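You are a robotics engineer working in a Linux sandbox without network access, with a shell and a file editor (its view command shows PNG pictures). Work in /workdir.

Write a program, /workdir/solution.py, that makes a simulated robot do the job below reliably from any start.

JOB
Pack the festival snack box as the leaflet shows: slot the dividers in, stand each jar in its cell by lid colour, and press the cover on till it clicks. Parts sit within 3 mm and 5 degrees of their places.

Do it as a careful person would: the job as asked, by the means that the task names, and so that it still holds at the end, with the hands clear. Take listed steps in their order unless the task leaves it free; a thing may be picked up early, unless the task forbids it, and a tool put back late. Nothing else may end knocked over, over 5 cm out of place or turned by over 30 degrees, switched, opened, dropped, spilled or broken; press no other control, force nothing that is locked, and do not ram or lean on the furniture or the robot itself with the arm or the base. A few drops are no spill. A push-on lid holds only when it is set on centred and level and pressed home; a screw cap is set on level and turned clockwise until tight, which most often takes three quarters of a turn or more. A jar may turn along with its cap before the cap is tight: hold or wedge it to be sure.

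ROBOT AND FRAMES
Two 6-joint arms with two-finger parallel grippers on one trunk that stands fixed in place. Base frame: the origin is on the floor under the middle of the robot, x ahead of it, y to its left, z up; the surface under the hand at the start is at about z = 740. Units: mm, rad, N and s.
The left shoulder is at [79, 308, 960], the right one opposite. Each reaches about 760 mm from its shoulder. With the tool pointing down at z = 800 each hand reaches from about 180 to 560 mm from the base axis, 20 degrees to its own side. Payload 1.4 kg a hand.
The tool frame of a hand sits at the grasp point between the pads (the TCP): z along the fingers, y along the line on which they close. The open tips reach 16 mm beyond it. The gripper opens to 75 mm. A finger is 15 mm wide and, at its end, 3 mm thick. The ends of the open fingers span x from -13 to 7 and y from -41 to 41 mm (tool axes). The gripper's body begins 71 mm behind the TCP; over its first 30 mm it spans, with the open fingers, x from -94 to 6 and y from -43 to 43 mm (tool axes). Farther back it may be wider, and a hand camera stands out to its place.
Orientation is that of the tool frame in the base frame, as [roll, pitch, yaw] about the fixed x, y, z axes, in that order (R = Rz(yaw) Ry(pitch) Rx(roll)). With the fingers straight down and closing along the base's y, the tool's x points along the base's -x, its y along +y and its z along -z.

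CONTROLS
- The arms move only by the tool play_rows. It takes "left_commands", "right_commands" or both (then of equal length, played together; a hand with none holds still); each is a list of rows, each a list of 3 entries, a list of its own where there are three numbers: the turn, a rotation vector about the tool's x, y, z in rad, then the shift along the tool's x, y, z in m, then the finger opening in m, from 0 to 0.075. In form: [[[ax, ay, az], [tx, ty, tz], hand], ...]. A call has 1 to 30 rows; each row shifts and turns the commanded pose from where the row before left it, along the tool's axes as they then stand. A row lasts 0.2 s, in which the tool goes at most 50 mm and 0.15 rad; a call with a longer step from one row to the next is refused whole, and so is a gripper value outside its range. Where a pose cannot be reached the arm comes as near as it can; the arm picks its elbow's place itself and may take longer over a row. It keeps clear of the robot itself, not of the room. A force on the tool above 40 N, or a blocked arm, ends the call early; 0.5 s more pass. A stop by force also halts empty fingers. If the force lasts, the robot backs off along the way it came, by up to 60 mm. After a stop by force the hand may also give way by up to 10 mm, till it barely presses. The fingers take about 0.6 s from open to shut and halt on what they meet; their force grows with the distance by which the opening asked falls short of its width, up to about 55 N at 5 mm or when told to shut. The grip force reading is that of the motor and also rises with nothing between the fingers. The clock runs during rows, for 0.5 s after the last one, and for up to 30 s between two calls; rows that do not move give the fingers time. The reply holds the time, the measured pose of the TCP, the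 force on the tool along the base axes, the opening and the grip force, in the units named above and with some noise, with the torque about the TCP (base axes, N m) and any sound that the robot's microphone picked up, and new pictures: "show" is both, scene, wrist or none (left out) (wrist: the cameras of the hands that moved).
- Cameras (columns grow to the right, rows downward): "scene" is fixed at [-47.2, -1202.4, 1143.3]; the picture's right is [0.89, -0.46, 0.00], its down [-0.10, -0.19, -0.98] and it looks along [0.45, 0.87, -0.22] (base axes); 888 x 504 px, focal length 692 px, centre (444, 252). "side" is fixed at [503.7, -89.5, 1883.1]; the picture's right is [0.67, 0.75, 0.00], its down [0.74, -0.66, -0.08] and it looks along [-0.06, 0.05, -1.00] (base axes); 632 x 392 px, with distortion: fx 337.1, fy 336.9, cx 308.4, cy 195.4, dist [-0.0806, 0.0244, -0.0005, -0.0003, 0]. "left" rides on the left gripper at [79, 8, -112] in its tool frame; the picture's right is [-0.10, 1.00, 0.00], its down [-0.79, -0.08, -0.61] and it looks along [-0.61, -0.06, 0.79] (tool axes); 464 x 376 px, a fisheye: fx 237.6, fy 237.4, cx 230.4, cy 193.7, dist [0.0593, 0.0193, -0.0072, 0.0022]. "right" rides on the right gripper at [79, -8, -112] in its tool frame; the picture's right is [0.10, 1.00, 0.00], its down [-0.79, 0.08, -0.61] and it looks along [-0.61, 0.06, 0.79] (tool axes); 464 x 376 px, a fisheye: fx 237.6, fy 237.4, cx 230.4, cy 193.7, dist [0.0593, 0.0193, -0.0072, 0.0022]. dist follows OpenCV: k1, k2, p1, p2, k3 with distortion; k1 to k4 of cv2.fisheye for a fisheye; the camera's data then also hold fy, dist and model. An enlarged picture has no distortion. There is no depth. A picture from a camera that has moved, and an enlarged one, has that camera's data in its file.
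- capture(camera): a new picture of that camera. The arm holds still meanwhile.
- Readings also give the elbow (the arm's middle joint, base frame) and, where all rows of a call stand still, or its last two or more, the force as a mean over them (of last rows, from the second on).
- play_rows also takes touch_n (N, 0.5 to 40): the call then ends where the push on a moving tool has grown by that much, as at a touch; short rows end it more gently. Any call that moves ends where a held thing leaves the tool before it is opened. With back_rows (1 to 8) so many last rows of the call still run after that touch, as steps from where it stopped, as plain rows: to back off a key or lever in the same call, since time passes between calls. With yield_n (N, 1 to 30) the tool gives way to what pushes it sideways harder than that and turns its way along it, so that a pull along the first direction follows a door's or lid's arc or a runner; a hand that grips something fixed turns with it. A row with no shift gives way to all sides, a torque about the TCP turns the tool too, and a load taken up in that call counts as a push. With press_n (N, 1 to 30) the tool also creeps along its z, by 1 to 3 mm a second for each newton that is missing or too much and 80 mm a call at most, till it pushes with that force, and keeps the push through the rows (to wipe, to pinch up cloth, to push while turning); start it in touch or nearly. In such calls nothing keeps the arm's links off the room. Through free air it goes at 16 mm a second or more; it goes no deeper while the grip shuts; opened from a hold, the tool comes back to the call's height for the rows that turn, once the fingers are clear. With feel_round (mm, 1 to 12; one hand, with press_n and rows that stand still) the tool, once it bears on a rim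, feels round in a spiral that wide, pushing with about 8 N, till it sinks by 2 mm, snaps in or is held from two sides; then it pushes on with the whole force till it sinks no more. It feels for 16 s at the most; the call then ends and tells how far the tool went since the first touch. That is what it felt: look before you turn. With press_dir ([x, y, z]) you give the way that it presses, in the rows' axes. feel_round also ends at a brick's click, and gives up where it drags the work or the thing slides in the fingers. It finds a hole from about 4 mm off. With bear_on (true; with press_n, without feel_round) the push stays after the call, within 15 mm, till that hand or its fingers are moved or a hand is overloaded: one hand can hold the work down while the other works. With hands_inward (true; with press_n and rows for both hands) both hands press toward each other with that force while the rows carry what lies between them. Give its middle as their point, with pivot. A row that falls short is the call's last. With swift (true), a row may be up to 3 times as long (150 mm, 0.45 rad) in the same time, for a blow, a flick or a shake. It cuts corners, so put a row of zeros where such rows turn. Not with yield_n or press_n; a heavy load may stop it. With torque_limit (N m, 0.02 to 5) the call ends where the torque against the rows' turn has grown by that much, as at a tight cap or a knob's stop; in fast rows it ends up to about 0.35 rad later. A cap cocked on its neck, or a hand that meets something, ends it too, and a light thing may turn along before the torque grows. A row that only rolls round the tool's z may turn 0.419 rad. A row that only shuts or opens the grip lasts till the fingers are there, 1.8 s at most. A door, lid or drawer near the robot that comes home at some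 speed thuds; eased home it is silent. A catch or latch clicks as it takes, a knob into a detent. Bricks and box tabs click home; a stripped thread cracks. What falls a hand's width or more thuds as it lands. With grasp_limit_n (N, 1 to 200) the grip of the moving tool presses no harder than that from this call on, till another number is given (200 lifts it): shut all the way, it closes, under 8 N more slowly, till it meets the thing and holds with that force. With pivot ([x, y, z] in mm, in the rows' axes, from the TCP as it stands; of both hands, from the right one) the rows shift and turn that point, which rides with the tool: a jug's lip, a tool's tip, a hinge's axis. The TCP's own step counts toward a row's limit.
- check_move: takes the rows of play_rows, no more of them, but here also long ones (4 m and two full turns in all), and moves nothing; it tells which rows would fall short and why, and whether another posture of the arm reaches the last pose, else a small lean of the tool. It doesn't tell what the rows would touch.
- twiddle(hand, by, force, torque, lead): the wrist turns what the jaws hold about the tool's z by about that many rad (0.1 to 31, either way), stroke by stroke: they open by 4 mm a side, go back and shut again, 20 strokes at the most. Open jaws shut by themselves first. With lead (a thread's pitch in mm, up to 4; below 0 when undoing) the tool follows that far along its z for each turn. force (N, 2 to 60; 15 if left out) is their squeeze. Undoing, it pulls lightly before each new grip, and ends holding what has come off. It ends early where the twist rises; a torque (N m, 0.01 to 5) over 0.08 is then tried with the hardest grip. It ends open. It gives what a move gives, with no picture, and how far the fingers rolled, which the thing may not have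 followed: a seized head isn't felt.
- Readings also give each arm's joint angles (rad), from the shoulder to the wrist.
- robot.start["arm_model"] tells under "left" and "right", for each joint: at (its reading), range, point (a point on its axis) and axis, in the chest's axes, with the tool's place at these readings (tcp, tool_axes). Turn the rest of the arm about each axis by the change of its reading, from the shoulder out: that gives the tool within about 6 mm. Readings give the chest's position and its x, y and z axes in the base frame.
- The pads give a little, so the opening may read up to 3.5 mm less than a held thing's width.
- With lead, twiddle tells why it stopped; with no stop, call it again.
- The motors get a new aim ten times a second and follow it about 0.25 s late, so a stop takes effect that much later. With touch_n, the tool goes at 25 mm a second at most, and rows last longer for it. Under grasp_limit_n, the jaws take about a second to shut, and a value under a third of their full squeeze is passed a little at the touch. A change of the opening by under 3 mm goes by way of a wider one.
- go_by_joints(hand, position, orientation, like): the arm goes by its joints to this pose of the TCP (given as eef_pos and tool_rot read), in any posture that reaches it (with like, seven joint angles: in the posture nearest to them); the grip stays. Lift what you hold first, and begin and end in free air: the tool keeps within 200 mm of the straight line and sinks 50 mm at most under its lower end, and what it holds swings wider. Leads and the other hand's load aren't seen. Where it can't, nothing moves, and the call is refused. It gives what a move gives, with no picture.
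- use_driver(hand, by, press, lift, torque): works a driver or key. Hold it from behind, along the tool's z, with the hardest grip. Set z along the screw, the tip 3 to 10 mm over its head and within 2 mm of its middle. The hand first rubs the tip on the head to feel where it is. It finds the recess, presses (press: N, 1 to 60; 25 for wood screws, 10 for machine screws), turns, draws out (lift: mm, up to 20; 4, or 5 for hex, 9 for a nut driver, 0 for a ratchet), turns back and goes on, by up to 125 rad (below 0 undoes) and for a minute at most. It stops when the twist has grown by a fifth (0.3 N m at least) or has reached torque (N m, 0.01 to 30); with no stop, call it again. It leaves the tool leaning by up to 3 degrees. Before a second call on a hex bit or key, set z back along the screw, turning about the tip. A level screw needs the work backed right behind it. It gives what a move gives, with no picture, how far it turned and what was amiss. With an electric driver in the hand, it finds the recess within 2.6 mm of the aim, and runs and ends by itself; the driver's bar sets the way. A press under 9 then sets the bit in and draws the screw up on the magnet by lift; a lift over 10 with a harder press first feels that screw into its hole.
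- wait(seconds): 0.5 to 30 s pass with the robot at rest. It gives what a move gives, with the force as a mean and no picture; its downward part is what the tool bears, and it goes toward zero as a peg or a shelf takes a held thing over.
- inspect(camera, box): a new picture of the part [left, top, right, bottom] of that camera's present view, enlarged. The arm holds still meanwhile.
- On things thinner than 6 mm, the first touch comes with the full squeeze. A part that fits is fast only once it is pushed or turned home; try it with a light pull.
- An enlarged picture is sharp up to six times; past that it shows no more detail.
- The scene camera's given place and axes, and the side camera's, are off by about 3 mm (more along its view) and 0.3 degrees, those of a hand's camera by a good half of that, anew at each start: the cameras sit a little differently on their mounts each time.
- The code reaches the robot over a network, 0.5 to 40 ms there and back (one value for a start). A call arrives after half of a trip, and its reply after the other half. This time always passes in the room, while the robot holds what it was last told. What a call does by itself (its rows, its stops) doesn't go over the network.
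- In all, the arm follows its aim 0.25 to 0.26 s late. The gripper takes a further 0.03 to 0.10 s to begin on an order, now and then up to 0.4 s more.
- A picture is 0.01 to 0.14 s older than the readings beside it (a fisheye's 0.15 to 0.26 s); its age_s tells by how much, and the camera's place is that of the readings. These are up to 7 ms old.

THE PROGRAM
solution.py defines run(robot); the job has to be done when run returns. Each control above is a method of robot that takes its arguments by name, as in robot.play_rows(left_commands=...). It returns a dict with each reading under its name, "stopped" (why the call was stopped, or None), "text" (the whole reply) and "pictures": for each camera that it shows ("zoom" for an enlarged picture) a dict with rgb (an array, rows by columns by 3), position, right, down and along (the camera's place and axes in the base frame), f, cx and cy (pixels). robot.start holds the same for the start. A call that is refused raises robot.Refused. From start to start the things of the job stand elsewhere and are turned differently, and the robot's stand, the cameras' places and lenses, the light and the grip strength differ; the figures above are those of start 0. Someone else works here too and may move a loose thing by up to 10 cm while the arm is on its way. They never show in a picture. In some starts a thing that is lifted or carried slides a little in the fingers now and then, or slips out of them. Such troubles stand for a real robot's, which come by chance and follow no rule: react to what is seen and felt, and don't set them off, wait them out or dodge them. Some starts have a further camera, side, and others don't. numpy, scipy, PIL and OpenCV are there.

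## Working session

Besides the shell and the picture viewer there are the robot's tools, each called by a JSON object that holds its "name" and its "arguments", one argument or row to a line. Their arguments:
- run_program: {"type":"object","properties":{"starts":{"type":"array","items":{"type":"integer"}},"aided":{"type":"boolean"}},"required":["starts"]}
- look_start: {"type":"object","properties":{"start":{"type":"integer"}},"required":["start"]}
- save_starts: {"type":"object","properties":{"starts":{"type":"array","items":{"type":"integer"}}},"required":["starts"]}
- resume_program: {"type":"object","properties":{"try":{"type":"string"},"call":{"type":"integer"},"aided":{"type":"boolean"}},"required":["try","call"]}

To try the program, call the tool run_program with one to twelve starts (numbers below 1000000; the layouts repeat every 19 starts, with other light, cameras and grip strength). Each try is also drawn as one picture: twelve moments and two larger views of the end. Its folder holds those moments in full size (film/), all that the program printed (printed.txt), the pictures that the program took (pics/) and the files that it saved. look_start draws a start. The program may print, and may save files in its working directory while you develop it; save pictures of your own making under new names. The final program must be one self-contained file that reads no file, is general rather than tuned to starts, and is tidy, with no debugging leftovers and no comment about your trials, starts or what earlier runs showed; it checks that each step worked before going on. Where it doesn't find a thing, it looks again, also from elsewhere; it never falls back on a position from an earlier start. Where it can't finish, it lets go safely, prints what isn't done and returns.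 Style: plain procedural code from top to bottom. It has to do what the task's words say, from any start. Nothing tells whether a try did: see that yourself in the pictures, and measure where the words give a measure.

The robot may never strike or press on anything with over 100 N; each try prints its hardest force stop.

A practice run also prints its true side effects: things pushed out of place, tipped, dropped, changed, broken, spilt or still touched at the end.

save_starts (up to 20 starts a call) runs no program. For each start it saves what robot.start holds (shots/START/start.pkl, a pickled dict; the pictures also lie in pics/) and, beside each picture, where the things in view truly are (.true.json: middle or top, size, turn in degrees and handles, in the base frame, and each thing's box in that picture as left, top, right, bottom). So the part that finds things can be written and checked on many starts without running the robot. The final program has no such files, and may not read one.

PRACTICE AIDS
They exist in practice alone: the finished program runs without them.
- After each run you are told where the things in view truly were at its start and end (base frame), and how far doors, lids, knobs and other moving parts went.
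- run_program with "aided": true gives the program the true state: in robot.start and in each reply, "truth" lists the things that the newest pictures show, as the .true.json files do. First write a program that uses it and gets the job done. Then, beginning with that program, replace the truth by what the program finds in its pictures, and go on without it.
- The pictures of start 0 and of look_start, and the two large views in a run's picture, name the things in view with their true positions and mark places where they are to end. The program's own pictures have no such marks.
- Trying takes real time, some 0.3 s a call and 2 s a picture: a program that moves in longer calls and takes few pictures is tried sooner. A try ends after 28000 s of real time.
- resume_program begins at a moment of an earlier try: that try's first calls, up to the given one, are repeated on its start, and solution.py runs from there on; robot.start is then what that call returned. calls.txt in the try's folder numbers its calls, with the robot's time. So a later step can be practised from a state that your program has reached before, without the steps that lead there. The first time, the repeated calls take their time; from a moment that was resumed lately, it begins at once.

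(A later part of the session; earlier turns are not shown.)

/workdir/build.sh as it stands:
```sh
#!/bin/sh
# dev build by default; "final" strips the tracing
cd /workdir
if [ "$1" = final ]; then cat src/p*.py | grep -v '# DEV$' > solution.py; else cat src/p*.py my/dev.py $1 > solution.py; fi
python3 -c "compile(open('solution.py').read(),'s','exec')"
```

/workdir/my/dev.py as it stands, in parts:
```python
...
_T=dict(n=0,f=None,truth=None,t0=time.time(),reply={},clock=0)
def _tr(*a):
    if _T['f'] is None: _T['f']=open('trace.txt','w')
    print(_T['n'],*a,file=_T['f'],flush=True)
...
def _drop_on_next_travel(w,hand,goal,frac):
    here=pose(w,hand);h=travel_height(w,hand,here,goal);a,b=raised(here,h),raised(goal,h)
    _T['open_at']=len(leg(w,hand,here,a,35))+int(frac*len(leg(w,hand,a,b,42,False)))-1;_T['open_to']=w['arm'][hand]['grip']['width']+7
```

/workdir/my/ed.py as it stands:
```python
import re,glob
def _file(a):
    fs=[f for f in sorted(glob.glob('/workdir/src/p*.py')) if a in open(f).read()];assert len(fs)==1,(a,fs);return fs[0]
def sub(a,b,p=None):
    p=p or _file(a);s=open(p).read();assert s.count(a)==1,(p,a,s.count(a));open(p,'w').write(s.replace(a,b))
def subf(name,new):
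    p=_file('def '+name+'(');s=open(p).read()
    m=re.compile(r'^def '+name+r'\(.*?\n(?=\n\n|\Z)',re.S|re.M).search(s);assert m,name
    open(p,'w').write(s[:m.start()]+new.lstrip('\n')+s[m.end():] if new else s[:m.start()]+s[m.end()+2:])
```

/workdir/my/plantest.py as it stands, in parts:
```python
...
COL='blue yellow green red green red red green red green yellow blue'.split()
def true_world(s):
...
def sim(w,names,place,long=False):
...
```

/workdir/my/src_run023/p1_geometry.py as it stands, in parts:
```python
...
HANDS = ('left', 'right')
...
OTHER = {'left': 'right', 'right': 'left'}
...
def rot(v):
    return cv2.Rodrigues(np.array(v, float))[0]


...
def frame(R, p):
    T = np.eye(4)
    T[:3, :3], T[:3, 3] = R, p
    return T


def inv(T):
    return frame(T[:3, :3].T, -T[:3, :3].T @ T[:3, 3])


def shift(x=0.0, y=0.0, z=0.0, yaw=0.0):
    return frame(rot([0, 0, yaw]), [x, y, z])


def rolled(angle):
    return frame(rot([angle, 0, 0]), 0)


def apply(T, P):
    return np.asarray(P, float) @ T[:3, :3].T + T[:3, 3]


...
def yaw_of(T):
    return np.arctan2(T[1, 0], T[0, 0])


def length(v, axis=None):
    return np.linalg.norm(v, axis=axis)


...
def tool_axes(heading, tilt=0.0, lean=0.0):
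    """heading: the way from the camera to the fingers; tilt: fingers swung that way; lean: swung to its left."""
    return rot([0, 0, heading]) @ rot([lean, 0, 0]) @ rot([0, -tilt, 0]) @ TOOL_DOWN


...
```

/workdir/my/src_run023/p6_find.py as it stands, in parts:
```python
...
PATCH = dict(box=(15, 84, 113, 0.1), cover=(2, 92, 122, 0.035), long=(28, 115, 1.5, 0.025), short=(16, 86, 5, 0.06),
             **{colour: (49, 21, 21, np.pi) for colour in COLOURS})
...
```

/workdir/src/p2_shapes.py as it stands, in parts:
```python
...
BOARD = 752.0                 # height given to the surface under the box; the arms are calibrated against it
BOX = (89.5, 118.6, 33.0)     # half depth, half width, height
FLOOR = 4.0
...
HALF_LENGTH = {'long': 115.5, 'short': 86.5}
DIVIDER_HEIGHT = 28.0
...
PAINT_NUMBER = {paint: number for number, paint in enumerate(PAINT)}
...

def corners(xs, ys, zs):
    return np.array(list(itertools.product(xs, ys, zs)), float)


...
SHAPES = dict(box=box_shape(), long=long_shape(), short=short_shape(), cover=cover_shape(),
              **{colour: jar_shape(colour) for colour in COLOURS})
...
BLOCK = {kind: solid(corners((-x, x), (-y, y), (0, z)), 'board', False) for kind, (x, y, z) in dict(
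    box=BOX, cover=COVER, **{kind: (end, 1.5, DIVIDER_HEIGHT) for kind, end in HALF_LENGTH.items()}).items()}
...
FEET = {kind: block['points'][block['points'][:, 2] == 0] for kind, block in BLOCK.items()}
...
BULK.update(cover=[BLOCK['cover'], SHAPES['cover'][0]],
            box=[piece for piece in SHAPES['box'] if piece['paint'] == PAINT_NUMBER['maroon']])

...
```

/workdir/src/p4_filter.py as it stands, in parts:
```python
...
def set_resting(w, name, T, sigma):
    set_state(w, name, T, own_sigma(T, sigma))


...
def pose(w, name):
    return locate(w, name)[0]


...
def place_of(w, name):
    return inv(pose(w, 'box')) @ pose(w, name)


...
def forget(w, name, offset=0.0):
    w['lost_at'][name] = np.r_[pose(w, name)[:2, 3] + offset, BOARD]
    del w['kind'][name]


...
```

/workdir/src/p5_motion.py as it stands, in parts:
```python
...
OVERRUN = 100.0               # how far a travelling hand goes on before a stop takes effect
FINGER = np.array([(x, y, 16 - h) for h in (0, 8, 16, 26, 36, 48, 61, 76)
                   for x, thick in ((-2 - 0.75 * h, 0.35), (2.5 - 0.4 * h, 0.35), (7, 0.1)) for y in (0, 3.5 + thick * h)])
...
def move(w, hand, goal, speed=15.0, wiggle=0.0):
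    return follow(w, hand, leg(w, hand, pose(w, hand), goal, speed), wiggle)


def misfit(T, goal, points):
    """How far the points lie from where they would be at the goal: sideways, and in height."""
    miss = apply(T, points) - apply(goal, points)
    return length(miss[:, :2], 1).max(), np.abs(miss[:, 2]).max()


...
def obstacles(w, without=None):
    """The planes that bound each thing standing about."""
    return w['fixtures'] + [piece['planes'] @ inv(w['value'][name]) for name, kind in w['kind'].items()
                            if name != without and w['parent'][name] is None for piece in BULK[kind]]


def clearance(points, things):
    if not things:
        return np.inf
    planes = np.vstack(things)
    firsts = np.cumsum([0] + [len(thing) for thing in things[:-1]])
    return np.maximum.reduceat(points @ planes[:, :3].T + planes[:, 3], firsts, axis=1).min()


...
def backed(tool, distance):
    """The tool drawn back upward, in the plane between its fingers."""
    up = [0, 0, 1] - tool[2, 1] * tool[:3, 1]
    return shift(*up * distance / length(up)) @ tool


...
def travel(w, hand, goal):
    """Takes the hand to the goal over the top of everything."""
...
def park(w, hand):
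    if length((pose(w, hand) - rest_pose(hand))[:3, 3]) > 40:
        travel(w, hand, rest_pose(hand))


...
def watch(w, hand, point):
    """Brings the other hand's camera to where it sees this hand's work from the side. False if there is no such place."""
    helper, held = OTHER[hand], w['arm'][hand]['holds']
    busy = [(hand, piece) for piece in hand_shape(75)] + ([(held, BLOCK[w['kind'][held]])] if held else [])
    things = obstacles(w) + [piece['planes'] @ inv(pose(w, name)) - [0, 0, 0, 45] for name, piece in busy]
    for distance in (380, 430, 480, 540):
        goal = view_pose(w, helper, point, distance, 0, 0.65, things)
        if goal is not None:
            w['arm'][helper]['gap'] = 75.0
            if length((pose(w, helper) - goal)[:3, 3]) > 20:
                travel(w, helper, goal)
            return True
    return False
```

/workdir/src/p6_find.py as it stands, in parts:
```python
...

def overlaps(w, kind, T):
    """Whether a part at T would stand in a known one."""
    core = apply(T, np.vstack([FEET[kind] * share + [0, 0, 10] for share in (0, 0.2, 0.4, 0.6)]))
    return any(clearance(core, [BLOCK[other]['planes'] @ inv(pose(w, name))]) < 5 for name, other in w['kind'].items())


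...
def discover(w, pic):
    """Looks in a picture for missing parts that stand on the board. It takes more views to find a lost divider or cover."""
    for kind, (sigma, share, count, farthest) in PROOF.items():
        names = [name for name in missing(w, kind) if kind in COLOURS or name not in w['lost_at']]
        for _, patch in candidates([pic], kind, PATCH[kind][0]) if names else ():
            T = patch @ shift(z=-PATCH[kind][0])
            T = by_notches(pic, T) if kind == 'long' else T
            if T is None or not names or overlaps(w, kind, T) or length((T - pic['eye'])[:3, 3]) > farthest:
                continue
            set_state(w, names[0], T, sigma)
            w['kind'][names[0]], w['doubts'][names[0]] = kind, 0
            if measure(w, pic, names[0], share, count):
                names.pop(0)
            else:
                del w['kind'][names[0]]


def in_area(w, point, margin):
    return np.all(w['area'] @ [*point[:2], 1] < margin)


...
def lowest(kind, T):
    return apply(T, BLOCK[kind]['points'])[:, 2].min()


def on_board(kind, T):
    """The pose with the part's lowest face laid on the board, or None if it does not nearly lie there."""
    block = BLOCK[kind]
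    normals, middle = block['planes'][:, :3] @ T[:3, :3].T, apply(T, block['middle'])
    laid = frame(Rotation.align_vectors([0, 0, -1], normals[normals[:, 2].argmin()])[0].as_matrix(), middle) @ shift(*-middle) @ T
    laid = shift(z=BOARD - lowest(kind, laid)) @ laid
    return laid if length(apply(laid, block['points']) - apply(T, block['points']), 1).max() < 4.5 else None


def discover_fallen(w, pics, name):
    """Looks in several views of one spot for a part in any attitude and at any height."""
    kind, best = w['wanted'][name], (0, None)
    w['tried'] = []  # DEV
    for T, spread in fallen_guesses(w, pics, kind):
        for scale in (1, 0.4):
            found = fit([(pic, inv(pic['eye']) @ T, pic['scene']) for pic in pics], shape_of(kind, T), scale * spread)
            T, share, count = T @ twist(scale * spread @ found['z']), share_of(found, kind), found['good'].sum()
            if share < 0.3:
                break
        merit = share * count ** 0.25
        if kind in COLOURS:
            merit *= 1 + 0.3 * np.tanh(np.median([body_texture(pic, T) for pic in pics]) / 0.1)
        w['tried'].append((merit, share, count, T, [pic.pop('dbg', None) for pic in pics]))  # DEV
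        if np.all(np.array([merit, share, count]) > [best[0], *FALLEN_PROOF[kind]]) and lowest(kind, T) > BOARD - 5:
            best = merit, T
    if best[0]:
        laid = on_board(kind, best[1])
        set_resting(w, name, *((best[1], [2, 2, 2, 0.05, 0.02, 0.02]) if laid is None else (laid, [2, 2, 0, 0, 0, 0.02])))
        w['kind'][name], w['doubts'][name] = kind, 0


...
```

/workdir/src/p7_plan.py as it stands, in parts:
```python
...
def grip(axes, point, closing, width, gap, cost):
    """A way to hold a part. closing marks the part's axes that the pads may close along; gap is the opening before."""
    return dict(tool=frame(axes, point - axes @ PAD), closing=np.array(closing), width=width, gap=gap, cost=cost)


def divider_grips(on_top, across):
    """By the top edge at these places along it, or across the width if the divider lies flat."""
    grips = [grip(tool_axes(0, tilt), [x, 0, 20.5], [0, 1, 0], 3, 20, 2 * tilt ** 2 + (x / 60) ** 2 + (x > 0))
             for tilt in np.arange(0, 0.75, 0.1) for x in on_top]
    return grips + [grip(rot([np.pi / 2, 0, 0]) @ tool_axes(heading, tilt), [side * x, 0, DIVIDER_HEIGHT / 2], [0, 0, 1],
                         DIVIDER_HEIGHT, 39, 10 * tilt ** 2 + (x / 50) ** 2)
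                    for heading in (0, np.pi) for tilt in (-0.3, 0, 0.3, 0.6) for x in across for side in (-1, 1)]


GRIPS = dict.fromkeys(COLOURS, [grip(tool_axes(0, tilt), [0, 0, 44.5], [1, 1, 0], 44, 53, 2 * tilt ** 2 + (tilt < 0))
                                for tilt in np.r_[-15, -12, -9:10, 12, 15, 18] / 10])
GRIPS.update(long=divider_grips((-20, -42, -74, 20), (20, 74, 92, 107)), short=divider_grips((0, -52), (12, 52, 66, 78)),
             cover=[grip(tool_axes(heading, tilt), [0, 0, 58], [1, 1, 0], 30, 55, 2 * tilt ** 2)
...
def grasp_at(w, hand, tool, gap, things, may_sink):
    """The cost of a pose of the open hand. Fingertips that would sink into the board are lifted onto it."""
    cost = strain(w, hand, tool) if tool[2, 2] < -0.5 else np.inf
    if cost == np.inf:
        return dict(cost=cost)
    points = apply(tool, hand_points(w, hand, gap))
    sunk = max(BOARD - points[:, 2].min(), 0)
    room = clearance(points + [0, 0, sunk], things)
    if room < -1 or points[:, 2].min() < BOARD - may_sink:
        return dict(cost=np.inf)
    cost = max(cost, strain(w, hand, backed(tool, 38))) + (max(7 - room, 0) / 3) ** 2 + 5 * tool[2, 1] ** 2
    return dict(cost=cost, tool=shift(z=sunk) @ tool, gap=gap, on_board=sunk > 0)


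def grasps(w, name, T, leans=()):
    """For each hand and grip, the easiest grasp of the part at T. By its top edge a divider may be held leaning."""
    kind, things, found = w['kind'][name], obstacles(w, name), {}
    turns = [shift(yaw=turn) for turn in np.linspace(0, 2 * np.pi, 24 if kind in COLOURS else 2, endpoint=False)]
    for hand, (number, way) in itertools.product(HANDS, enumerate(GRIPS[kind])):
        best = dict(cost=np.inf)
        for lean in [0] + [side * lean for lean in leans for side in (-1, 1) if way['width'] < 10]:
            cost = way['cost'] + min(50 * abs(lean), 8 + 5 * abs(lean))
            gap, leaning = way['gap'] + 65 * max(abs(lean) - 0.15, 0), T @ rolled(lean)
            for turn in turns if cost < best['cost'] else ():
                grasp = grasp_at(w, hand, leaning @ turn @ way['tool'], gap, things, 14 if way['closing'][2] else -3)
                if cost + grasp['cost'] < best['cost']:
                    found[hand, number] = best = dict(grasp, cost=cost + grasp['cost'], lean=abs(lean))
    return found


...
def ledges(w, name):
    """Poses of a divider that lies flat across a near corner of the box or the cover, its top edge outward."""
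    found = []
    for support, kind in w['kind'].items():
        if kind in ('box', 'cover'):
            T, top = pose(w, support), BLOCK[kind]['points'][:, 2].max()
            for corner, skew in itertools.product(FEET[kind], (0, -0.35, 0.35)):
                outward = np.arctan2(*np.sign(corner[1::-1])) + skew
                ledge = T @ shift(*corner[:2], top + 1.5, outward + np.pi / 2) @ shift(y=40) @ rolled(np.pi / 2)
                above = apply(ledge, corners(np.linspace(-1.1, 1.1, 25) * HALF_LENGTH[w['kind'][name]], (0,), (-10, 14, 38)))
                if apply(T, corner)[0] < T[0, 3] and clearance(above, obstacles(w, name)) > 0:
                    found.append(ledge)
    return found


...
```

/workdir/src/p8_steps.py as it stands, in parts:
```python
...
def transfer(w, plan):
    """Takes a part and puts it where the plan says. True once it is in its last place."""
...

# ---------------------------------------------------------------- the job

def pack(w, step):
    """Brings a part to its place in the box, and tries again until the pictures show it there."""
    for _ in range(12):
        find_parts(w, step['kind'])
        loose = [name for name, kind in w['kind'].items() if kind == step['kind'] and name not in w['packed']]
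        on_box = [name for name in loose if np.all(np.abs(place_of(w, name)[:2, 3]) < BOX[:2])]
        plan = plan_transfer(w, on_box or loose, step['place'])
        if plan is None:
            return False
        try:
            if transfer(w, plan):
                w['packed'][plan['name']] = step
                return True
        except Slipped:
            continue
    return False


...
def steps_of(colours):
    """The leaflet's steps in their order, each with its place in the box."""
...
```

```bash
cd /workdir; cat > /tmp/e.py <<'EOF'
exec(open('/workdir/my/ed.py').read())
subf('on_board','''
def laid_down(w, kind, T):
    """The pose with the part's lowest face laid on the board or on the floor of the box."""
    block = BLOCK[kind]
    normals, middle = block['planes'][:, :3] @ T[:3, :3].T, apply(T, block['middle'])
    T = frame(Rotation.align_vectors([0, 0, -1], normals[normals[:, 2].argmin()])[0].as_matrix(), middle) @ shift(*-middle) @ T
    return shift(z=BOARD + FLOOR * ('box' in w['kind'] and over_box(w, middle)) - lowest(kind, T)) @ T
''')
sub("""        laid = on_board(kind, best[1])
        set_resting(w, name, *((best[1], [2, 2, 2, 0.05, 0.02, 0.02]) if laid is None else (laid, [2, 2, 0, 0, 0, 0.02])))
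""","""        laid = laid_down(w, kind, best[1])
        if max(misfit(laid, best[1], BLOCK[kind]['points'])) < 4.5:
            set_resting(w, name, laid, [2, 2, 0, 0, 0, 0.02])
        else:
            set_resting(w, name, best[1], [2, 2, 2, 0.05, 0.02, 0.02])
""")
sub("            T = patch @ shift(z=-PATCH[kind][0])\n","            T = laid_down(w, kind, patch)\n")
sub('''def overlaps(w, kind, T):''','''def over_box(w, point):
    return np.all(np.abs(apply(inv(pose(w, 'box')), point)[:2]) < BOX[:2])


def overlaps(w, kind, T):''')
sub("if np.all(np.abs(place_of(w, name)[:2, 3]) < BOX[:2])]","if over_box(w, pose(w, name)[:3, 3])]")
EOF
python3 /tmp/e.py; cat > my/rec.py <<'EOF'
import sys;_a=sys.argv[1:];__name__='x'
exec(open('/workdir/my/plantest.py').read())
R=np.radians
CASES={'L':[(0,(-114,-4,1.5),-90,90),(0,(-114,-4,1.5),90,90),(0,(-153,5,7),-90,68),(0,(-153,5,7),90,68),(0,(-153,5,7),90,112),(1,(-177,-5,10.5),-77,90),(1,(-116,14,1.5),90,90),(1,(-155,0,10.5),90,90),(0,(-105,0,14),90,50),(0,(-105,0,14),-90,50),(0,(-60,0,34.5),80,90),(0,(-40,0,5.5),90,90),(1,(-171,0,23),90,0),(1,(-200,0,1.5),90,90)],
'S':[(2,(-165,279,10.5),-90,88),(2,(-63,199,38.5),40,90),(2,(-164,281,7),90,66),(2,(-164,281,7),-90,66),(3,(-106,232,13),-92,33),(3,(-106,232,13),92,33),(4,(-2,8,33.5),-23,90),(4,(-120,180,1.5),60,90)],
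'J':[(5,(-55,-164,22),158,90),(6,(34,-375,22),132,90),(7,(-150,-50,22),20,90),(7,(-150,-50,22),110,90),(8,(-40,20,54),110,90),(8,(-40,20,54),0,90),(8,(-58,29,38),0,35),(8,(-58,29,38),90,35),(8,(-58,29,38),-90,35),(8,(-29,0,58),0,0)]}
for s in map(int,_a[1:]):
  for key in _a[0]:
    for i,c,yaw,roll in CASES[key]:
        w=true_world(s);t0=time.time();S=steps_of(COL)
        for st in S[:i+1]:
            names=sorted([n for n in w['kind'] if w['kind'][n]==st['kind'] and n not in w['packed']],key=lambda n:-pose(w,n)[0,3])
            if st is not S[i] and names: w['value'][names[0]]=pose(w,'box')@st['place'];w['packed'][names[0]]=st
        n=names[0];w['value'][n]=pose(w,'box')@shift(*c,R(yaw))@rolled(R(roll))@shift(z=-26 if key=='J' else -14)
        o,_=sim(w,[n],st['place'],True);print(s,st['kind'],c,yaw,roll,round(time.time()-t0),'s',o.replace('. ',' ').replace('  ',' '),flush=True)
EOF
(python3 my/rec.py L 3 0 > /tmp/f1 2>&1 & python3 my/rec.py SJ 12 > /tmp/f2 2>&1; wait; cat /tmp/f1 /tmp/f2)
```

```text
3 long (-114, -4, 1.5) -90 90 2 s -NONE
3 long (-114, -4, 1.5) 90 90 1 s -NONE
3 long (-153, 5, 7) -90 68 1 s  l33.9[h-90/t-16/l-22/e-15 h-25/t-17/l-0/e15 x92 to[-64 203 38.]] l16.1[h-25/t12/l47/e31 h-90/t17/l0/e-37 x-20 to[29 0 4.]]
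3 long (-153, 5, 7) 90 68 1 s -NONE
3 long (-153, 5, 7) 90 112 1 s  l33.9[h-90/t-16/l-22/e-15 h25/t-17/l0/e17 x-92 to[-64 377 38.]] l16.1[h25/t12/l-47/e35 h-90/t17/l0/e-37 x-20 to[29 0 4.]]
3 long (-177, -5, 10.5) -77 90 1 s  l20.4[h-77/t-0/l-0/e22 h-45/t-0/l-0/e25 x74 to[-53 195 38.]] l15.9[h-45/t-0/l47/e26 h-90/t-0/l0/e-34 x-20 to[-29  0  4.]]
3 long (-116, 14, 1.5) 90 90 1 s  l26.0[h-90/t0/l0/e12 h25/t0/l0/e30 x-74 to[-64 377 38.]] l15.5[h25/t4/l-47/e20 h-90/t6/l0/e-26 x-20 to[-29  0  4.]]
3 long (-155, 0, 10.5) 90 90 1 s  l19.9[h-90/t0/l0/e18 h25/t0/l0/e30 x-74 to[-64 377 38.]] l15.5[h25/t4/l-47/e20 h-90/t6/l0/e-26 x-20 to[-29  0  4.]]
3 long (-105, 0, 14) 90 50 0 s  l15.8[h-90/t17/l-7/e4 h-90/t17/l0/e-37 x-20 to[29 0 4.]]
3 long (-105, 0, 14) -90 50 0 s  l12.4[h-90/t17/l16/e24 h-90/t17/l0/e-37 x-20 to[29 0 4.]]
3 long (-60, 0, 34.5) 80 90 1 s  l20.6[h-100/t0/l0/e-9 h25/t0/l0/e30 x-74 to[-64 377 38.]] l16.1[h25/t12/l-47/e35 h-90/t17/l0/e-37 x-20 to[29 0 4.]]
3 long (-40, 0, 5.5) 90 90 1 s  l20.6[h-90/t0/l0/e-12 h25/t0/l0/e30 x-74 to[-64 377 38.]] l16.1[h25/t12/l-47/e35 h-90/t17/l0/e-37 x-20 to[29 0 4.]]
3 long (-171, 0, 23) 90 0 0 s  r0.4[h90/t6/l0/e13 h90/t6/l0/e-26 x-20 to[-29  0  4.]]
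3 long (-200, 0, 1.5) 90 90 1 s  l19.9[h-90/t0/l0/e26 h25/t0/l0/e30 x-74 to[-64 377 38.]] l15.5[h25/t4/l-47/e20 h-90/t6/l0/e-26 x-20 to[-29  0  4.]]
0 long (-114, -4, 1.5) -90 90 1 s -NONE
0 long (-114, -4, 1.5) 90 90 1 s -NONE
0 long (-153, 5, 7) -90 68 1 s  l47.5[h-90/t16/l-22/e-21 h-25/t17/l-0/e-13 x107 to[-73 -82 34.]] l26.4[h-25/t26/l47/e-32 h-90/t40/l5/e-54 x-42 to[29 0 4.]]
0 long (-153, 5, 7) 90 68 2 s -NONE
0 long (-153, 5, 7) 90 112 1 s  r41.0[h-90/t-16/l-22/e-11 h155/t-17/l0/e13 x74 to[-73 -82 34.]] l26.4[h-25/t26/l47/e-32 h-90/t40/l5/e-54 x-42 to[29 0 4.]]
0 long (-177, -5, 10.5) -77 90 1 s  l23.9[h-77/t-0/l-0/e-1 h-45/t-0/l-0/e-6 x74 to[-53 195 38.]] r19.5[h-45/t15/l47/e-29 h90/t23/l0/e-40 x-74 to[-29  0  4.]]
0 long (-116, 14, 1.5) 90 90 1 s  r30.6[h90/t-0/l-0/e-25 h-25/t-0/l-0/e-14 x74 to[-73 -82 34.]] l19.9[h-25/t26/l47/e-32 h-90/t40/l0/e-28 x-42 to[-29  0  4.]]
0 long (-155, 0, 10.5) 90 90 1 s  r24.5[h90/t-0/l-0/e-8 h-25/t-0/l-0/e-14 x74 to[-73 -82 34.]] l19.9[h-25/t26/l47/e-32 h-90/t40/l0/e-28 x-42 to[-29  0  4.]]
0 long (-105, 0, 14) 90 50 0 s  r25.1[h90/t40/l7/e-4 h90/t40/l-5/e-54 x-42 to[29 0 4.]]
0 long (-105, 0, 14) -90 50 0 s  l22.2[h-90/t40/l7/e6 h-90/t40/l7/e-53 x-20 to[29 0 4.]]
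0 long (-60, 0, 34.5) 80 90 1 s  r35.8[h80/t17/l-0/e-21 h-25/t17/l-0/e1 x74 to[-73 -82 34.]] l26.4[h-25/t26/l47/e-32 h-90/t40/l5/e-54 x-42 to[29 0 4.]]
0 long (-40, 0, 5.5) 90 90 1 s  r33.1[h90/t17/l-0/e-38 h-25/t17/l-0/e1 x74 to[-73 -82 34.]] l26.4[h-25/t26/l47/e-32 h-90/t40/l5/e-54 x-42 to[29 0 4.]]
0 long (-171, 0, 23) 90 0 0 s  l2.6[h-90/t34/l0/e15 h-90/t34/l0/e-38 x-20 to[-29  0  4.]]
0 long (-200, 0, 1.5) 90 90 1 s  r24.5[h90/t-0/l-0/e5 h-25/t-0/l-0/e-14 x74 to[-73 -82 34.]] l19.9[h-25/t26/l47/e-32 h-90/t40/l0/e-28 x-42 to[-29  0  4.]]
12 short (-165, 279, 10.5) -90 88 2 s -NONE
12 short (-63, 199, 38.5) 40 90 0 s  r17.7[h40/t19/l47/e-40 h-0/t29/l0/e-5 x-52 to[ 0 -58  4.]]
12 short (-164, 281, 7) 90 66 3 s  l34.6[h90/t-16/l-24/e38 h-155/t-17/l-0/e34 x-78 to[-73 82 34.]] l19.3[h25/t0/l0/e5 h25/t0/l0/e5 x-52 to[-64 377 38.]] l17.1[h25/t12/l-47/e24 h-0/t17/l0/e-27 x-52 to[ 0 -58  4.]]
12 short (-164, 281, 7) -90 66 2 s -NONE
12 short (-106, 232, 13) -92 33 0 s  l12.5[h88/t21/l-22/e42 h-0/t23/l0/e-3 x-52 to[0 0 4.]]
12 short (-106, 232, 13) 92 33 0 s  l16.6[h-88/t6/l1/e26 h-0/t6/l0/e-31 x-52 to[0 0 4.]]
12 short (-2, 8, 33.5) -23 90 0 s  l23.0[h-23/t15/l47/e-34 h-0/t23/l0/e-8 x0 to[ 0 58 4.]]
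12 short (-120, 180, 1.5) 60 90 1 s  l19.0[h60/t-0/l-0/e26 h-25/t-0/l-0/e11 x52 to[-64 203 38.]] l16.6[h-25/t-0/l47/e17 h-0/t-0/l0/e-29 x-52 to[ 0 58 4.]]
12 blue (-55, -164, 22) 158 90 0 s  l9.8[h68/t-44/l-0/e-51 h45/t46/l0/e-25 x0 to[58 87 4.]]
12 yellow (34, -375, 22) 132 90 8 s  r16.9[h42/t-4/l-15/e-44 h90/t-4/l-0/e-25 x0 to[ 20 -386  22.]] r10.3[h90/t-37/l-15/e-19 h75/t52/l0/e-40 x0 to[58 29 4.]]
12 green (-150, -50, 22) 20 90 3 s  r10.9[h110/t44/l0/e13 h120/t-46/l0/e-21 x0 to[-160 -100  0.]] l2.0[h-45/t29/l0/e13 h-30/t29/l0/e-41 x0 to[ 58 -29  4.]]
12 green (-150, -50, 22) 110 90 6 s  l11.3[h20/t-20/l-15/e-18 h-90/t-21/l-0/e18 x0 to[-160 206  22.]] l3.7[h-90/t-44/l-0/e1 h-60/t46/l0/e-15 x0 to[ 58 -29  4.]]
12 red (-40, 20, 54) 110 90 11 s  l14.0[h20/t-4/l-15/e-32 h-90/t-4/l-0/e28 x0 to[-160 206  22.]] l3.6[h-90/t-44/l-0/e1 h-60/t46/l0/e-26 x0 to[ 58 -87  4.]]
12 red (-40, 20, 54) 0 90 0 s  r5.9[h90/t50/l0/e-9 h-90/t-40/l0/e-43 x0 to[ 58 -87  4.]]
12 red (-58, 29, 38) 0 35 0 s  l2.9[h-90/t5/l-0/e-24 h-60/t40/l0/e-37 x0 to[ 58 -87  4.]]
12 red (-58, 29, 38) 90 35 0 s  l2.8[h-0/t5/l-0/e-30 h-60/t40/l0/e-37 x0 to[ 58 -87  4.]]
12 red (-58, 29, 38) -90 35 0 s  r2.7[h155/t-2/l-17/e-16 h45/t29/l0/e-38 x0 to[ 58 -87  4.]]
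12 red (-29, 0, 58) 0 0 0 s  r1.4[h45/t29/l0/e-25 h45/t29/l0/e-38 x0 to[ 58 -87  4.]]
```

```bash
cd /workdir; cat > /tmp/e.py <<'EOF'
exec(open('/workdir/my/ed.py').read())
subf('divider_grips','''
def divider_grips(on_top, across):
    """By the top edge at these places along it, or across the width if the divider lies flat."""
    grips = [grip(tool_axes(0, tilt), [x, 0, 20.5], [0, 1, 0], 3, 20, 2 * tilt ** 2 + (x / 60) ** 2 + (x > 0))
             for tilt in np.arange(0, 0.75, 0.1) for x in on_top]
    return grips + [grip(rot([np.pi / 2, 0, 0]) @ tool_axes(heading, tilt), [side * x, 0, DIVIDER_HEIGHT / 2], [0, 0, 1],
                         DIVIDER_HEIGHT, 41, 10 * tilt ** 2 + (x / 50) ** 2)
                    for heading in (0, np.pi) for tilt in (-0.3, 0, 0.3, 0.6) for x in across for side in (-1, 1)]
''')
sub("(20, 74, 92, 107)","(20, 74, 92, 104, 112)")
sub("""    room = clearance(points + [0, 0, sunk], things)
""","""    asides = [aside * tool[:3, 1] + [0, 0, sunk] for aside in ((0, -3.5, 3.5) if may_sink > 0 else (0,))]
    rooms = [min(clearance(points + aside, things), 4 if length(aside[:2]) else 7) for aside in asides]
    room = max(rooms)
""")
sub("tool=shift(z=sunk) @ tool","tool=shift(*asides[np.argmax(rooms)]) @ tool")
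sub("""        o,_=sim(w,[n],st['place'],True);print(s,st['kind'],c,yaw,roll,round(time.time()-t0),'s',o.replace('. ',' ').replace('  ',' '),flush=True)""","""        o=''
        for s2 in S[i:]:
            if s2['kind']!=st['kind'] or n in w['packed']: continue
            names=[m for m in names if m not in w['packed']];on=[m for m in names if over_box(w,pose(w,m)[:3,3])]
            t,m=sim(w,on or names,s2['place'],True);o+=t if m in (n,None) else ' .'
            if m is None: break
            w['packed'][m]=s2
        print(s,st['kind'],c,yaw,roll,round(time.time()-t0),'s',o.replace('. ',' ').replace('  ',' '),flush=True)""",'/workdir/my/rec.py')
EOF
python3 /tmp/e.py; (python3 my/rec.py L 3 0 > /tmp/f1 2>&1 & python3 my/rec.py S 12 7 > /tmp/f2 2>&1; wait; cat /tmp/f1 /tmp/f2 | grep -E "114|153|short|NONE|rror")
```

```text
3 long (-114, -4, 1.5) -90 90 2 s  l25.1[h-90/t-0/l-0/e7 h-45/t-0/l-0/e25 x74 to[-53 195 38.]] l15.9[h-45/t-0/l47/e26 h-90/t-0/l0/e-34 x-20 to[-29  0  4.]]
3 long (-114, -4, 1.5) 90 90 1 s  l24.6[h-90/t0/l0/e7 h25/t0/l0/e30 x-74 to[-64 377 38.]] l15.5[h25/t4/l-47/e20 h-90/t6/l0/e-26 x-20 to[-29  0  4.]]
3 long (-153, 5, 7) -90 68 2 s  l21.2[h-90/t-0/l-22/e-5 h-45/t-0/l-0/e25 x74 to[-53 195 38.]] l15.9[h-45/t-0/l47/e26 h-90/t-0/l0/e-34 x-20 to[-29  0  4.]]
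3 long (-153, 5, 7) 90 68 2 s  l20.7[h-90/t0/l22/e35 h25/t0/l0/e30 x-74 to[-64 377 38.]] l15.5[h25/t4/l-47/e20 h-90/t6/l0/e-26 x-20 to[-29  0  4.]]
3 long (-153, 5, 7) 90 112 2 s  l20.7[h-90/t0/l-22/e-5 h25/t0/l0/e30 x-74 to[-64 377 38.]] l15.5[h25/t4/l-47/e20 h-90/t6/l0/e-26 x-20 to[-29  0  4.]]
0 long (-114, -4, 1.5) -90 90 2 s  l28.7[h-90/t-0/l-0/e-24 h-45/t-0/l-0/e-6 x74 to[-53 195 38.]] r19.5[h-45/t15/l47/e-29 h90/t23/l0/e-40 x-74 to[-29  0  4.]]
0 long (-114, -4, 1.5) 90 90 2 s  r29.2[h90/t-0/l-0/e-22 h-25/t-0/l-0/e-14 x74 to[-73 -82 34.]] l19.9[h-25/t26/l47/e-32 h-90/t40/l0/e-28 x-42 to[-29  0  4.]]
0 long (-153, 5, 7) -90 68 2 s  l26.7[h-90/t16/l-22/e-27 h-45/t17/l-0/e15 x74 to[-53 195 38.]] r19.5[h-45/t15/l47/e-29 h90/t23/l0/e-40 x-74 to[-29  0  4.]]
0 long (-153, 5, 7) 90 68 2 s  r24.1[h90/t16/l-22/e11 h-25/t17/l-0/e-18 x-20 to[-73 -82 34.]] l19.9[h-25/t26/l47/e-32 h-90/t40/l0/e-28 x-42 to[-29  0  4.]]
0 long (-153, 5, 7) 90 112 2 s  r27.4[h90/t16/l22/e-29 h-25/t17/l-0/e1 x74 to[-73 -82 34.]] l19.9[h-25/t26/l47/e-32 h-90/t40/l0/e-28 x-42 to[-29  0  4.]]
12 short (-165, 279, 10.5) -90 88 2 s   l19.7[h90/t0/l2/e37 h25/t0/l0/e5 x-52 to[-64 377 38.]] l16.6[h25/t0/l-47/e-2 h-0/t-0/l0/e-29 x-52 to[ 0 58 4.]]
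12 short (-63, 199, 38.5) 40 90 0 s   r19.5[h40/t19/l47/e-40 h-0/t29/l0/e-50 x-52 to[ 0 58 4.]]
12 short (-164, 281, 7) 90 66 1 s   r30.7[h90/t31/l-24/e-44 h-25/t34/l-0/e9 x52 to[-73 -82 34.]] l18.9[h-25/t19/l47/e-23 h-0/t29/l0/e15 x-52 to[ 0 58 4.]]
12 short (-164, 281, 7) -90 66 1 s   l20.6[h-90/t-0/l-24/e10 h-25/t-0/l-0/e11 x52 to[-64 203 38.]] l16.6[h-25/t-0/l47/e17 h-0/t-0/l0/e-29 x-52 to[ 0 58 4.]]
12 short (-106, 232, 13) -92 33 0 s  l12.5[h88/t21/l-22/e42 h-0/t23/l0/e8 x-52 to[ 0 58 4.]]
12 short (-106, 232, 13) 92 33 1 s  l16.6[h-88/t6/l1/e26 h-0/t6/l0/e-18 x-52 to[ 0 58 4.]]
12 short (-2, 8, 33.5) -23 90 0 s  l23.0[h-23/t15/l47/e-34 h-0/t23/l0/e-8 x0 to[ 0 58 4.]]
12 short (-120, 180, 1.5) 60 90 2 s  l19.0[h60/t-0/l-0/e26 h-25/t-0/l-0/e11 x52 to[-64 203 38.]] l16.6[h-25/t-0/l47/e17 h-0/t-0/l0/e-29 x-52 to[ 0 58 4.]]
7 short (-165, 279, 10.5) -90 88 2 s   l19.7[h90/t0/l2/e24 h25/t0/l0/e16 x-52 to[-73 82 34.]] l16.6[h25/t0/l-47/e30 h-0/t-0/l0/e-11 x-52 to[ 0 58 4.]]
7 short (-63, 199, 38.5) 40 90 1 s   l17.3[h40/t15/l47/e-8 h-0/t23/l0/e22 x-52 to[ 0 58 4.]]
7 short (-164, 281, 7) 90 66 2 s   l23.7[h90/t-16/l-24/e37 h-25/t-17/l-0/e-21 x66 to[-73 -82 34.]] l17.2[h-25/t12/l47/e11 h-0/t17/l0/e15 x-52 to[ 0 58 4.]]
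7 short (-164, 281, 7) -90 66 2 s   l21.1[h90/t0/l24/e-0 h25/t0/l0/e19 x-66 to[-73 82 34.]] l16.6[h25/t0/l-47/e30 h-0/t-0/l0/e-11 x-52 to[ 0 58 4.]]
7 short (-106, 232, 13) -92 33 0 s  l10.5[h88/t0/l-22/e33 h-0/t-0/l0/e-38 x0 to[ 0 58 4.]]
7 short (-106, 232, 13) 92 33 1 s  l16.7[h-88/t-0/l1/e18 h-0/t-0/l0/e-11 x-52 to[ 0 58 4.]]
7 short (-2, 8, 33.5) -23 90 0 s  l18.3[h-23/t4/l47/e-22 h-0/t6/l0/e-24 x0 to[ 0 58 4.]]
7 short (-120, 180, 1.5) 60 90 1 s  l19.5[h60/t-0/l-0/e26 h-25/t-0/l-0/e1 x52 to[-73 -82 34.]] l17.2[h-25/t12/l47/e11 h-0/t17/l0/e15 x-52 to[ 0 58 4.]]
```

```bash
cd /workdir; cat > /tmp/e.py <<'EOF'
exec(open('/workdir/my/ed.py').read())
sub("""            box=[piece for piece in SHAPES['box'] if piece['paint'] == PAINT_NUMBER['maroon']])""","""            box=[swollen(piece, 1.5) for piece in SHAPES['box'] if piece['paint'] == PAINT_NUMBER['maroon']])""")
sub("def corners(xs, ys, zs):","""def swollen(piece, margin):
    return dict(piece, planes=piece['planes'] - [0, 0, 0, margin])


def corners(xs, ys, zs):""")
sub("[piece['planes'] @ inv(pose(w, name)) - [0, 0, 0, 45] for name, piece in busy]","[swollen(piece, 45)['planes'] @ inv(pose(w, name)) for name, piece in busy]")
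sub("""    kind, things, found = w['kind'][name], obstacles(w, name), {}
""","""    kind, things, found = w['kind'][name], obstacles(w, name), {}
    if not over_box(w, T[:3, 3]):
        things.append(BLOCK['box']['planes'] @ inv(pose(w, 'box')))
""")
sub("for h in (0, 8, 16, 26, 36, 48, 61, 76)","for h in (0, 8, 16, 24, 32, 40, 50, 62, 76)")
sub("for tilt in (-0.3, 0, 0.3, 0.6) for x","for tilt in (-0.3, 0, 0.3, 0.6, 0.8) for x")
EOF
python3 /tmp/e.py; (python3 my/rec.py L 3 0 > /tmp/f1 2>&1 & python3 my/rec.py L 12 7 > /tmp/f2 2>&1; wait; cat /tmp/f1 /tmp/f2 | grep -E "114|116|NONE|rror")
```

```text
3 long (-114, -4, 1.5) -90 90 4 s  .-NONE
3 long (-114, -4, 1.5) 90 90 4 s  .-NONE
3 long (-116, 14, 1.5) 90 90 4 s  l42.7[h90/t-17/l-0/e39 h-115/t-17/l-0/e44 x-112 to[-45 396 38.]] l20.4[h65/t0/l0/e-12 h45/t0/l0/e-18 x74 to[-53 385 38.]] l16.0[h45/t0/l-47/e30 h-90/t-0/l0/e-34 x-20 to[-29  0  4.]]
3 long (-105, 0, 14) 90 50 2 s  .-NONE
0 long (-114, -4, 1.5) -90 90 2 s  .-NONE
0 long (-114, -4, 1.5) 90 90 2 s  .-NONE
0 long (-116, 14, 1.5) 90 90 3 s  l49.8[h90/t-0/l-0/e5 h-115/t-0/l-0/e12 x-112 to[-45 396 38.]] l32.1[h65/t17/l0/e-30 h45/t17/l0/e-32 x74 to[-53 385 38.]] l25.7[h45/t0/l-47/e25 h-90/t-0/l7/e-52 x-74 to[-29  0  4.]]
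0 long (-105, 0, 14) 90 50 2 s  .-NONE
0 long (-105, 0, 14) -90 50 2 s  .-NONE
0 long (-60, 0, 34.5) 80 90 3 s -NONE
0 long (-40, 0, 5.5) 90 90 2 s -NONE
12 long (-114, -4, 1.5) -90 90 3 s  .-NONE
12 long (-114, -4, 1.5) 90 90 2 s  .-NONE
12 long (-116, 14, 1.5) 90 90 1 s  l43.9[h90/t-17/l-0/e27 h-115/t-17/l-0/e35 x-112 to[-45 396 38.]] l21.6[h65/t0/l-47/e16 h-90/t-0/l3/e-49 x20 to[-29  0  4.]]
12 long (-105, 0, 14) 90 50 2 s  .-NONE
7 long (-114, -4, 1.5) -90 90 3 s  .-NONE
7 long (-114, -4, 1.5) 90 90 5 s  l41.7[h-90/t0/l0/e-2 h135/t0/l0/e23 x112 to[-53 195 38.]] l22.4[h-45/t-0/l-0/e10 h-25/t-0/l-0/e14 x74 to[-64 203 38.]] l15.6[h-25/t-0/l47/e29 h-90/t-0/l0/e-9 x-20 to[-29  0  4.]]
7 long (-116, 14, 1.5) 90 90 1 s  l37.9[h90/t17/l-0/e27 h-25/t17/l-0/e-18 x-112 to[-64 203 38.]] l15.6[h-25/t-0/l47/e29 h-90/t-0/l0/e-9 x-20 to[-29  0  4.]]
7 long (-105, 0, 14) 90 50 2 s  .-NONE
7 long (-105, 0, 14) -90 50 3 s  .-NONE
```

```bash
cd /workdir; cat > /tmp/e.py <<'EOF'
exec(open('/workdir/my/ed.py').read())
sub("(20, 74, 92, 104, 112)","(20, 74, 92, 106)")
sub("for tilt in (-0.3, 0, 0.3, 0.6, 0.8) for x","for tilt in (-0.3, 0, 0.3, 0.6) for x")
sub("""            for corner, skew in itertools.product(FEET[kind], (0, -0.35, 0.35)):""","""            for corner, (skew, along) in itertools.product(FEET[kind], ((0, 0), (-0.35, 0), (0.35, 0), (-0.35, 20), (0.35, -20))):""")
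sub("@ shift(y=40) @","@ shift(along, 40) @")
sub("""# ---------------------------------------------------------------- the job
""",'''def slide_out(w, name):
    """Pushes a fallen divider along by its end, out of a nook in which the fingers cannot get round it."""
    T, end, things = pose(w, name), HALF_LENGTH[w['kind'][name]], obstacles(w, name)
    for turn, hand in itertools.product((0, np.pi), HANDS):
        lane = apply(T @ shift(yaw=turn), corners(end + np.arange(10, 80, 2), (0,), (6, 14, 22)))
        middle = frame(tool_axes(yaw_of(T) + turn), [*apply(T, [0, 0, 10])[:2], BOARD + 12])
        first, last = middle @ shift(end + 22), middle @ shift(end - 55)
        if (clearance(lane, things) > 0 and in_area(w, lane[-1], 25)
                and all(grasp_at(w, hand, tool, 0, things, 14)['cost'] < 8 for tool in (first, last))):
            park(w, OTHER[hand])
            w['arm'][hand]['gap'] = 2.0
            travel(w, hand, backed(first, 55))
            move(w, hand, first, 8)
            move(w, hand, last, 4)
            move(w, hand, backed(last @ shift(8), 55))
            forget(w, name)
            return True
    return False


# ---------------------------------------------------------------- the job
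''')
sub("""        if plan is None:
            return False
        try:
            if transfer(w, plan):""","""        if plan is None and not (step['kind'] in HALF_LENGTH and any(slide_out(w, name) for name in loose)):
            return False
        try:
            if plan and transfer(w, plan):""")
EOF
python3 /tmp/e.py; cat > /tmp/t.py <<'EOF'
import sys;__name__='x'
exec(open('/workdir/my/plantest.py').read())
w=true_world(0);n=[n for n in w['kind'] if 'long' in n][0]
for T in ledges(w,n)[:5]:
    P=apply(inv(pose(w,'box'))@T,corners(np.arange(-100,101),(0,),(14,)));i=np.flatnonzero(np.all(np.abs(P[:,:2])<BOX[:2],1))-100;print(P[100],i.min(),i.max())
EOF
python3 /tmp/t.py
```

```text
[-62.42 185.08  38.5 ] 95 100
[-57.23 177.67  38.5 ] 66 100Traceback (most recent call last):
  File "/tmp/t.py", line 5, in <module>
    P=apply(inv(pose(w,'box'))@T,corners(np.arange(-100,101),(0,),(14,)));i=np.flatnonzero(np.all(np.abs(P[:,:2])<BOX[:2],1))-100;print(P[100],i.min(),i.max())
                                                                                                                                               ~~~~~^^
    return umr_minimum(a, axis, None, out, keepdims, initial, where)
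ValueError: zero-size array to reduction operation minimum which has no identity
```

```bash
cd /workdir; sed -i "s/inv(pose(w,'box'))/inv(pose(w,'cover 1'))/; s/<BOX/<COVER/" /tmp/t.py; python3 /tmp/t.py; cat > my/x10.py <<'EOF'
# injected drops in the real flow: _PLAN maps the step number to the share of the way at which the part is let fall
_pack0,_travel0=pack,travel
def pack(w,step):
    i=_T['step']=_T.get('step',-1)+1
    if i>_LAST: raise SystemExit('dev stop')
    if 'plan' not in _T: _T['plan']=_PLANS[int(abs(w['robot'].start['left_eef_pos'][0]*10))%len(_PLANS)];_tr('DROP PLAN',_T['plan'])
    _T['frac']=_T['plan'].get(i)
    return _pack0(w,step)
def travel(w,hand,goal):
    if w['arm'][hand]['holds'] and _T.get('frac') is not None: _drop_on_next_travel(w,hand,goal,_T.pop('frac'))
    return _travel0(w,hand,goal)
EOF
cat > /tmp/x.py <<'EOF'
_PLANS=[{1:.3,4:.2}];_LAST=4
EOF
cat my/x10.py >> /tmp/x.py; ./build.sh /tmp/x.py; (python3 my/rec.py L 0 > /tmp/f1 2>&1 & python3 my/plantest.py 0 1 3 7 > /tmp/f2 2>&1; wait; grep -E "NONE|rror" /tmp/f1; cat /tmp/f2)
```

```text
[ -75.42 -104.92   38.5 ] -25 25
[ -70.23 -112.33   38.5 ] -55 12
[-82.83 -99.73  38.5 ] -12 55
[ -61.79 -130.47   38.5 ] -75 -8
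[-100.97  -91.29   38.5 ] 8 75
0 long (-114, -4, 1.5) -90 90 4 s  .-NONE
0 long (-114, -4, 1.5) 90 90 3 s  .-NONE
0 long (-105, 0, 14) 90 50 3 s  .-NONE
0 long (-105, 0, 14) -90 50 3 s  .-NONE
0 long (-60, 0, 34.5) 80 90 2 s -NONE
0 long (-40, 0, 5.5) 90 90 2 s -NONE
0 [567.   0.] 9 lo l10.4|lo l2.6|sh l3.8|sh l2.3|sh l1.6|bl r5.9|ye r2.9|gr r2.5|re r2.1|gr r2.7|re l1.7|re r1.2|gr r1.2|re r2.0|gr r1.3|ye r1.0|co l1.6
1 [567. 150.] 16 lo l6.7|lo l0.7|sh l1.0|sh l0.7|sh l0.6|bl l3.6|ye l2.1|gr l1.9|re l2.8|gr l0.7|re l4.2|re r3.2|gr r2.2|re r3.2 l0.2|gr r3.6|ye r2.0|co l0.7
3 [467.   0.] 12 lo r1.0|lo r0.4|sh l1.3|sh l0.6|sh l0.3|bl r2.1|ye r1.1|gr r0.8|re r0.6|gr r1.2|re r0.4|re r0.2|gr r0.2|re r1.3|gr r0.2|ye r0.1|co l0.4
7 [517. 200.] 12 lo l0.7|lo l0.5|sh l0.3|sh l0.1|sh l0.2|bl l1.8|ye l0.9|gr l0.9|re l1.1|gr l0.2|re l1.9|re l2.4|gr r2.2|re r1.7 l0.1|gr l3.4|ye l1.3|co l0.4
```

```bash
cd /workdir; sed -i 's/(-0.35, 20), (0.35, -20)/(-0.35, -20), (0.35, 20)/' src/p7_plan.py; python3 /tmp/t.py;  python3 my/rec.py L 0 | grep -E "NONE|rror|, 34.5|, 5.5"; ./build.sh /tmp/x.py
```

```text
[ -75.42 -104.92   38.5 ] -25 25
[ -70.23 -112.33   38.5 ] -55 12
[-82.83 -99.73  38.5 ] -12 55
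[-78.66 -94.2   38.5 ] -35 32
[ -64.7  -108.16   38.5 ] -32 35
0 long (-114, -4, 1.5) -90 90 5 s  .-NONE
0 long (-114, -4, 1.5) 90 90 4 s  .-NONE
0 long (-105, 0, 14) 90 50 3 s  .-NONE
0 long (-105, 0, 14) -90 50 3 s  .-NONE
0 long (-60, 0, 34.5) 80 90 2 s -NONE
0 long (-40, 0, 5.5) 90 90 2 s -NONE
```

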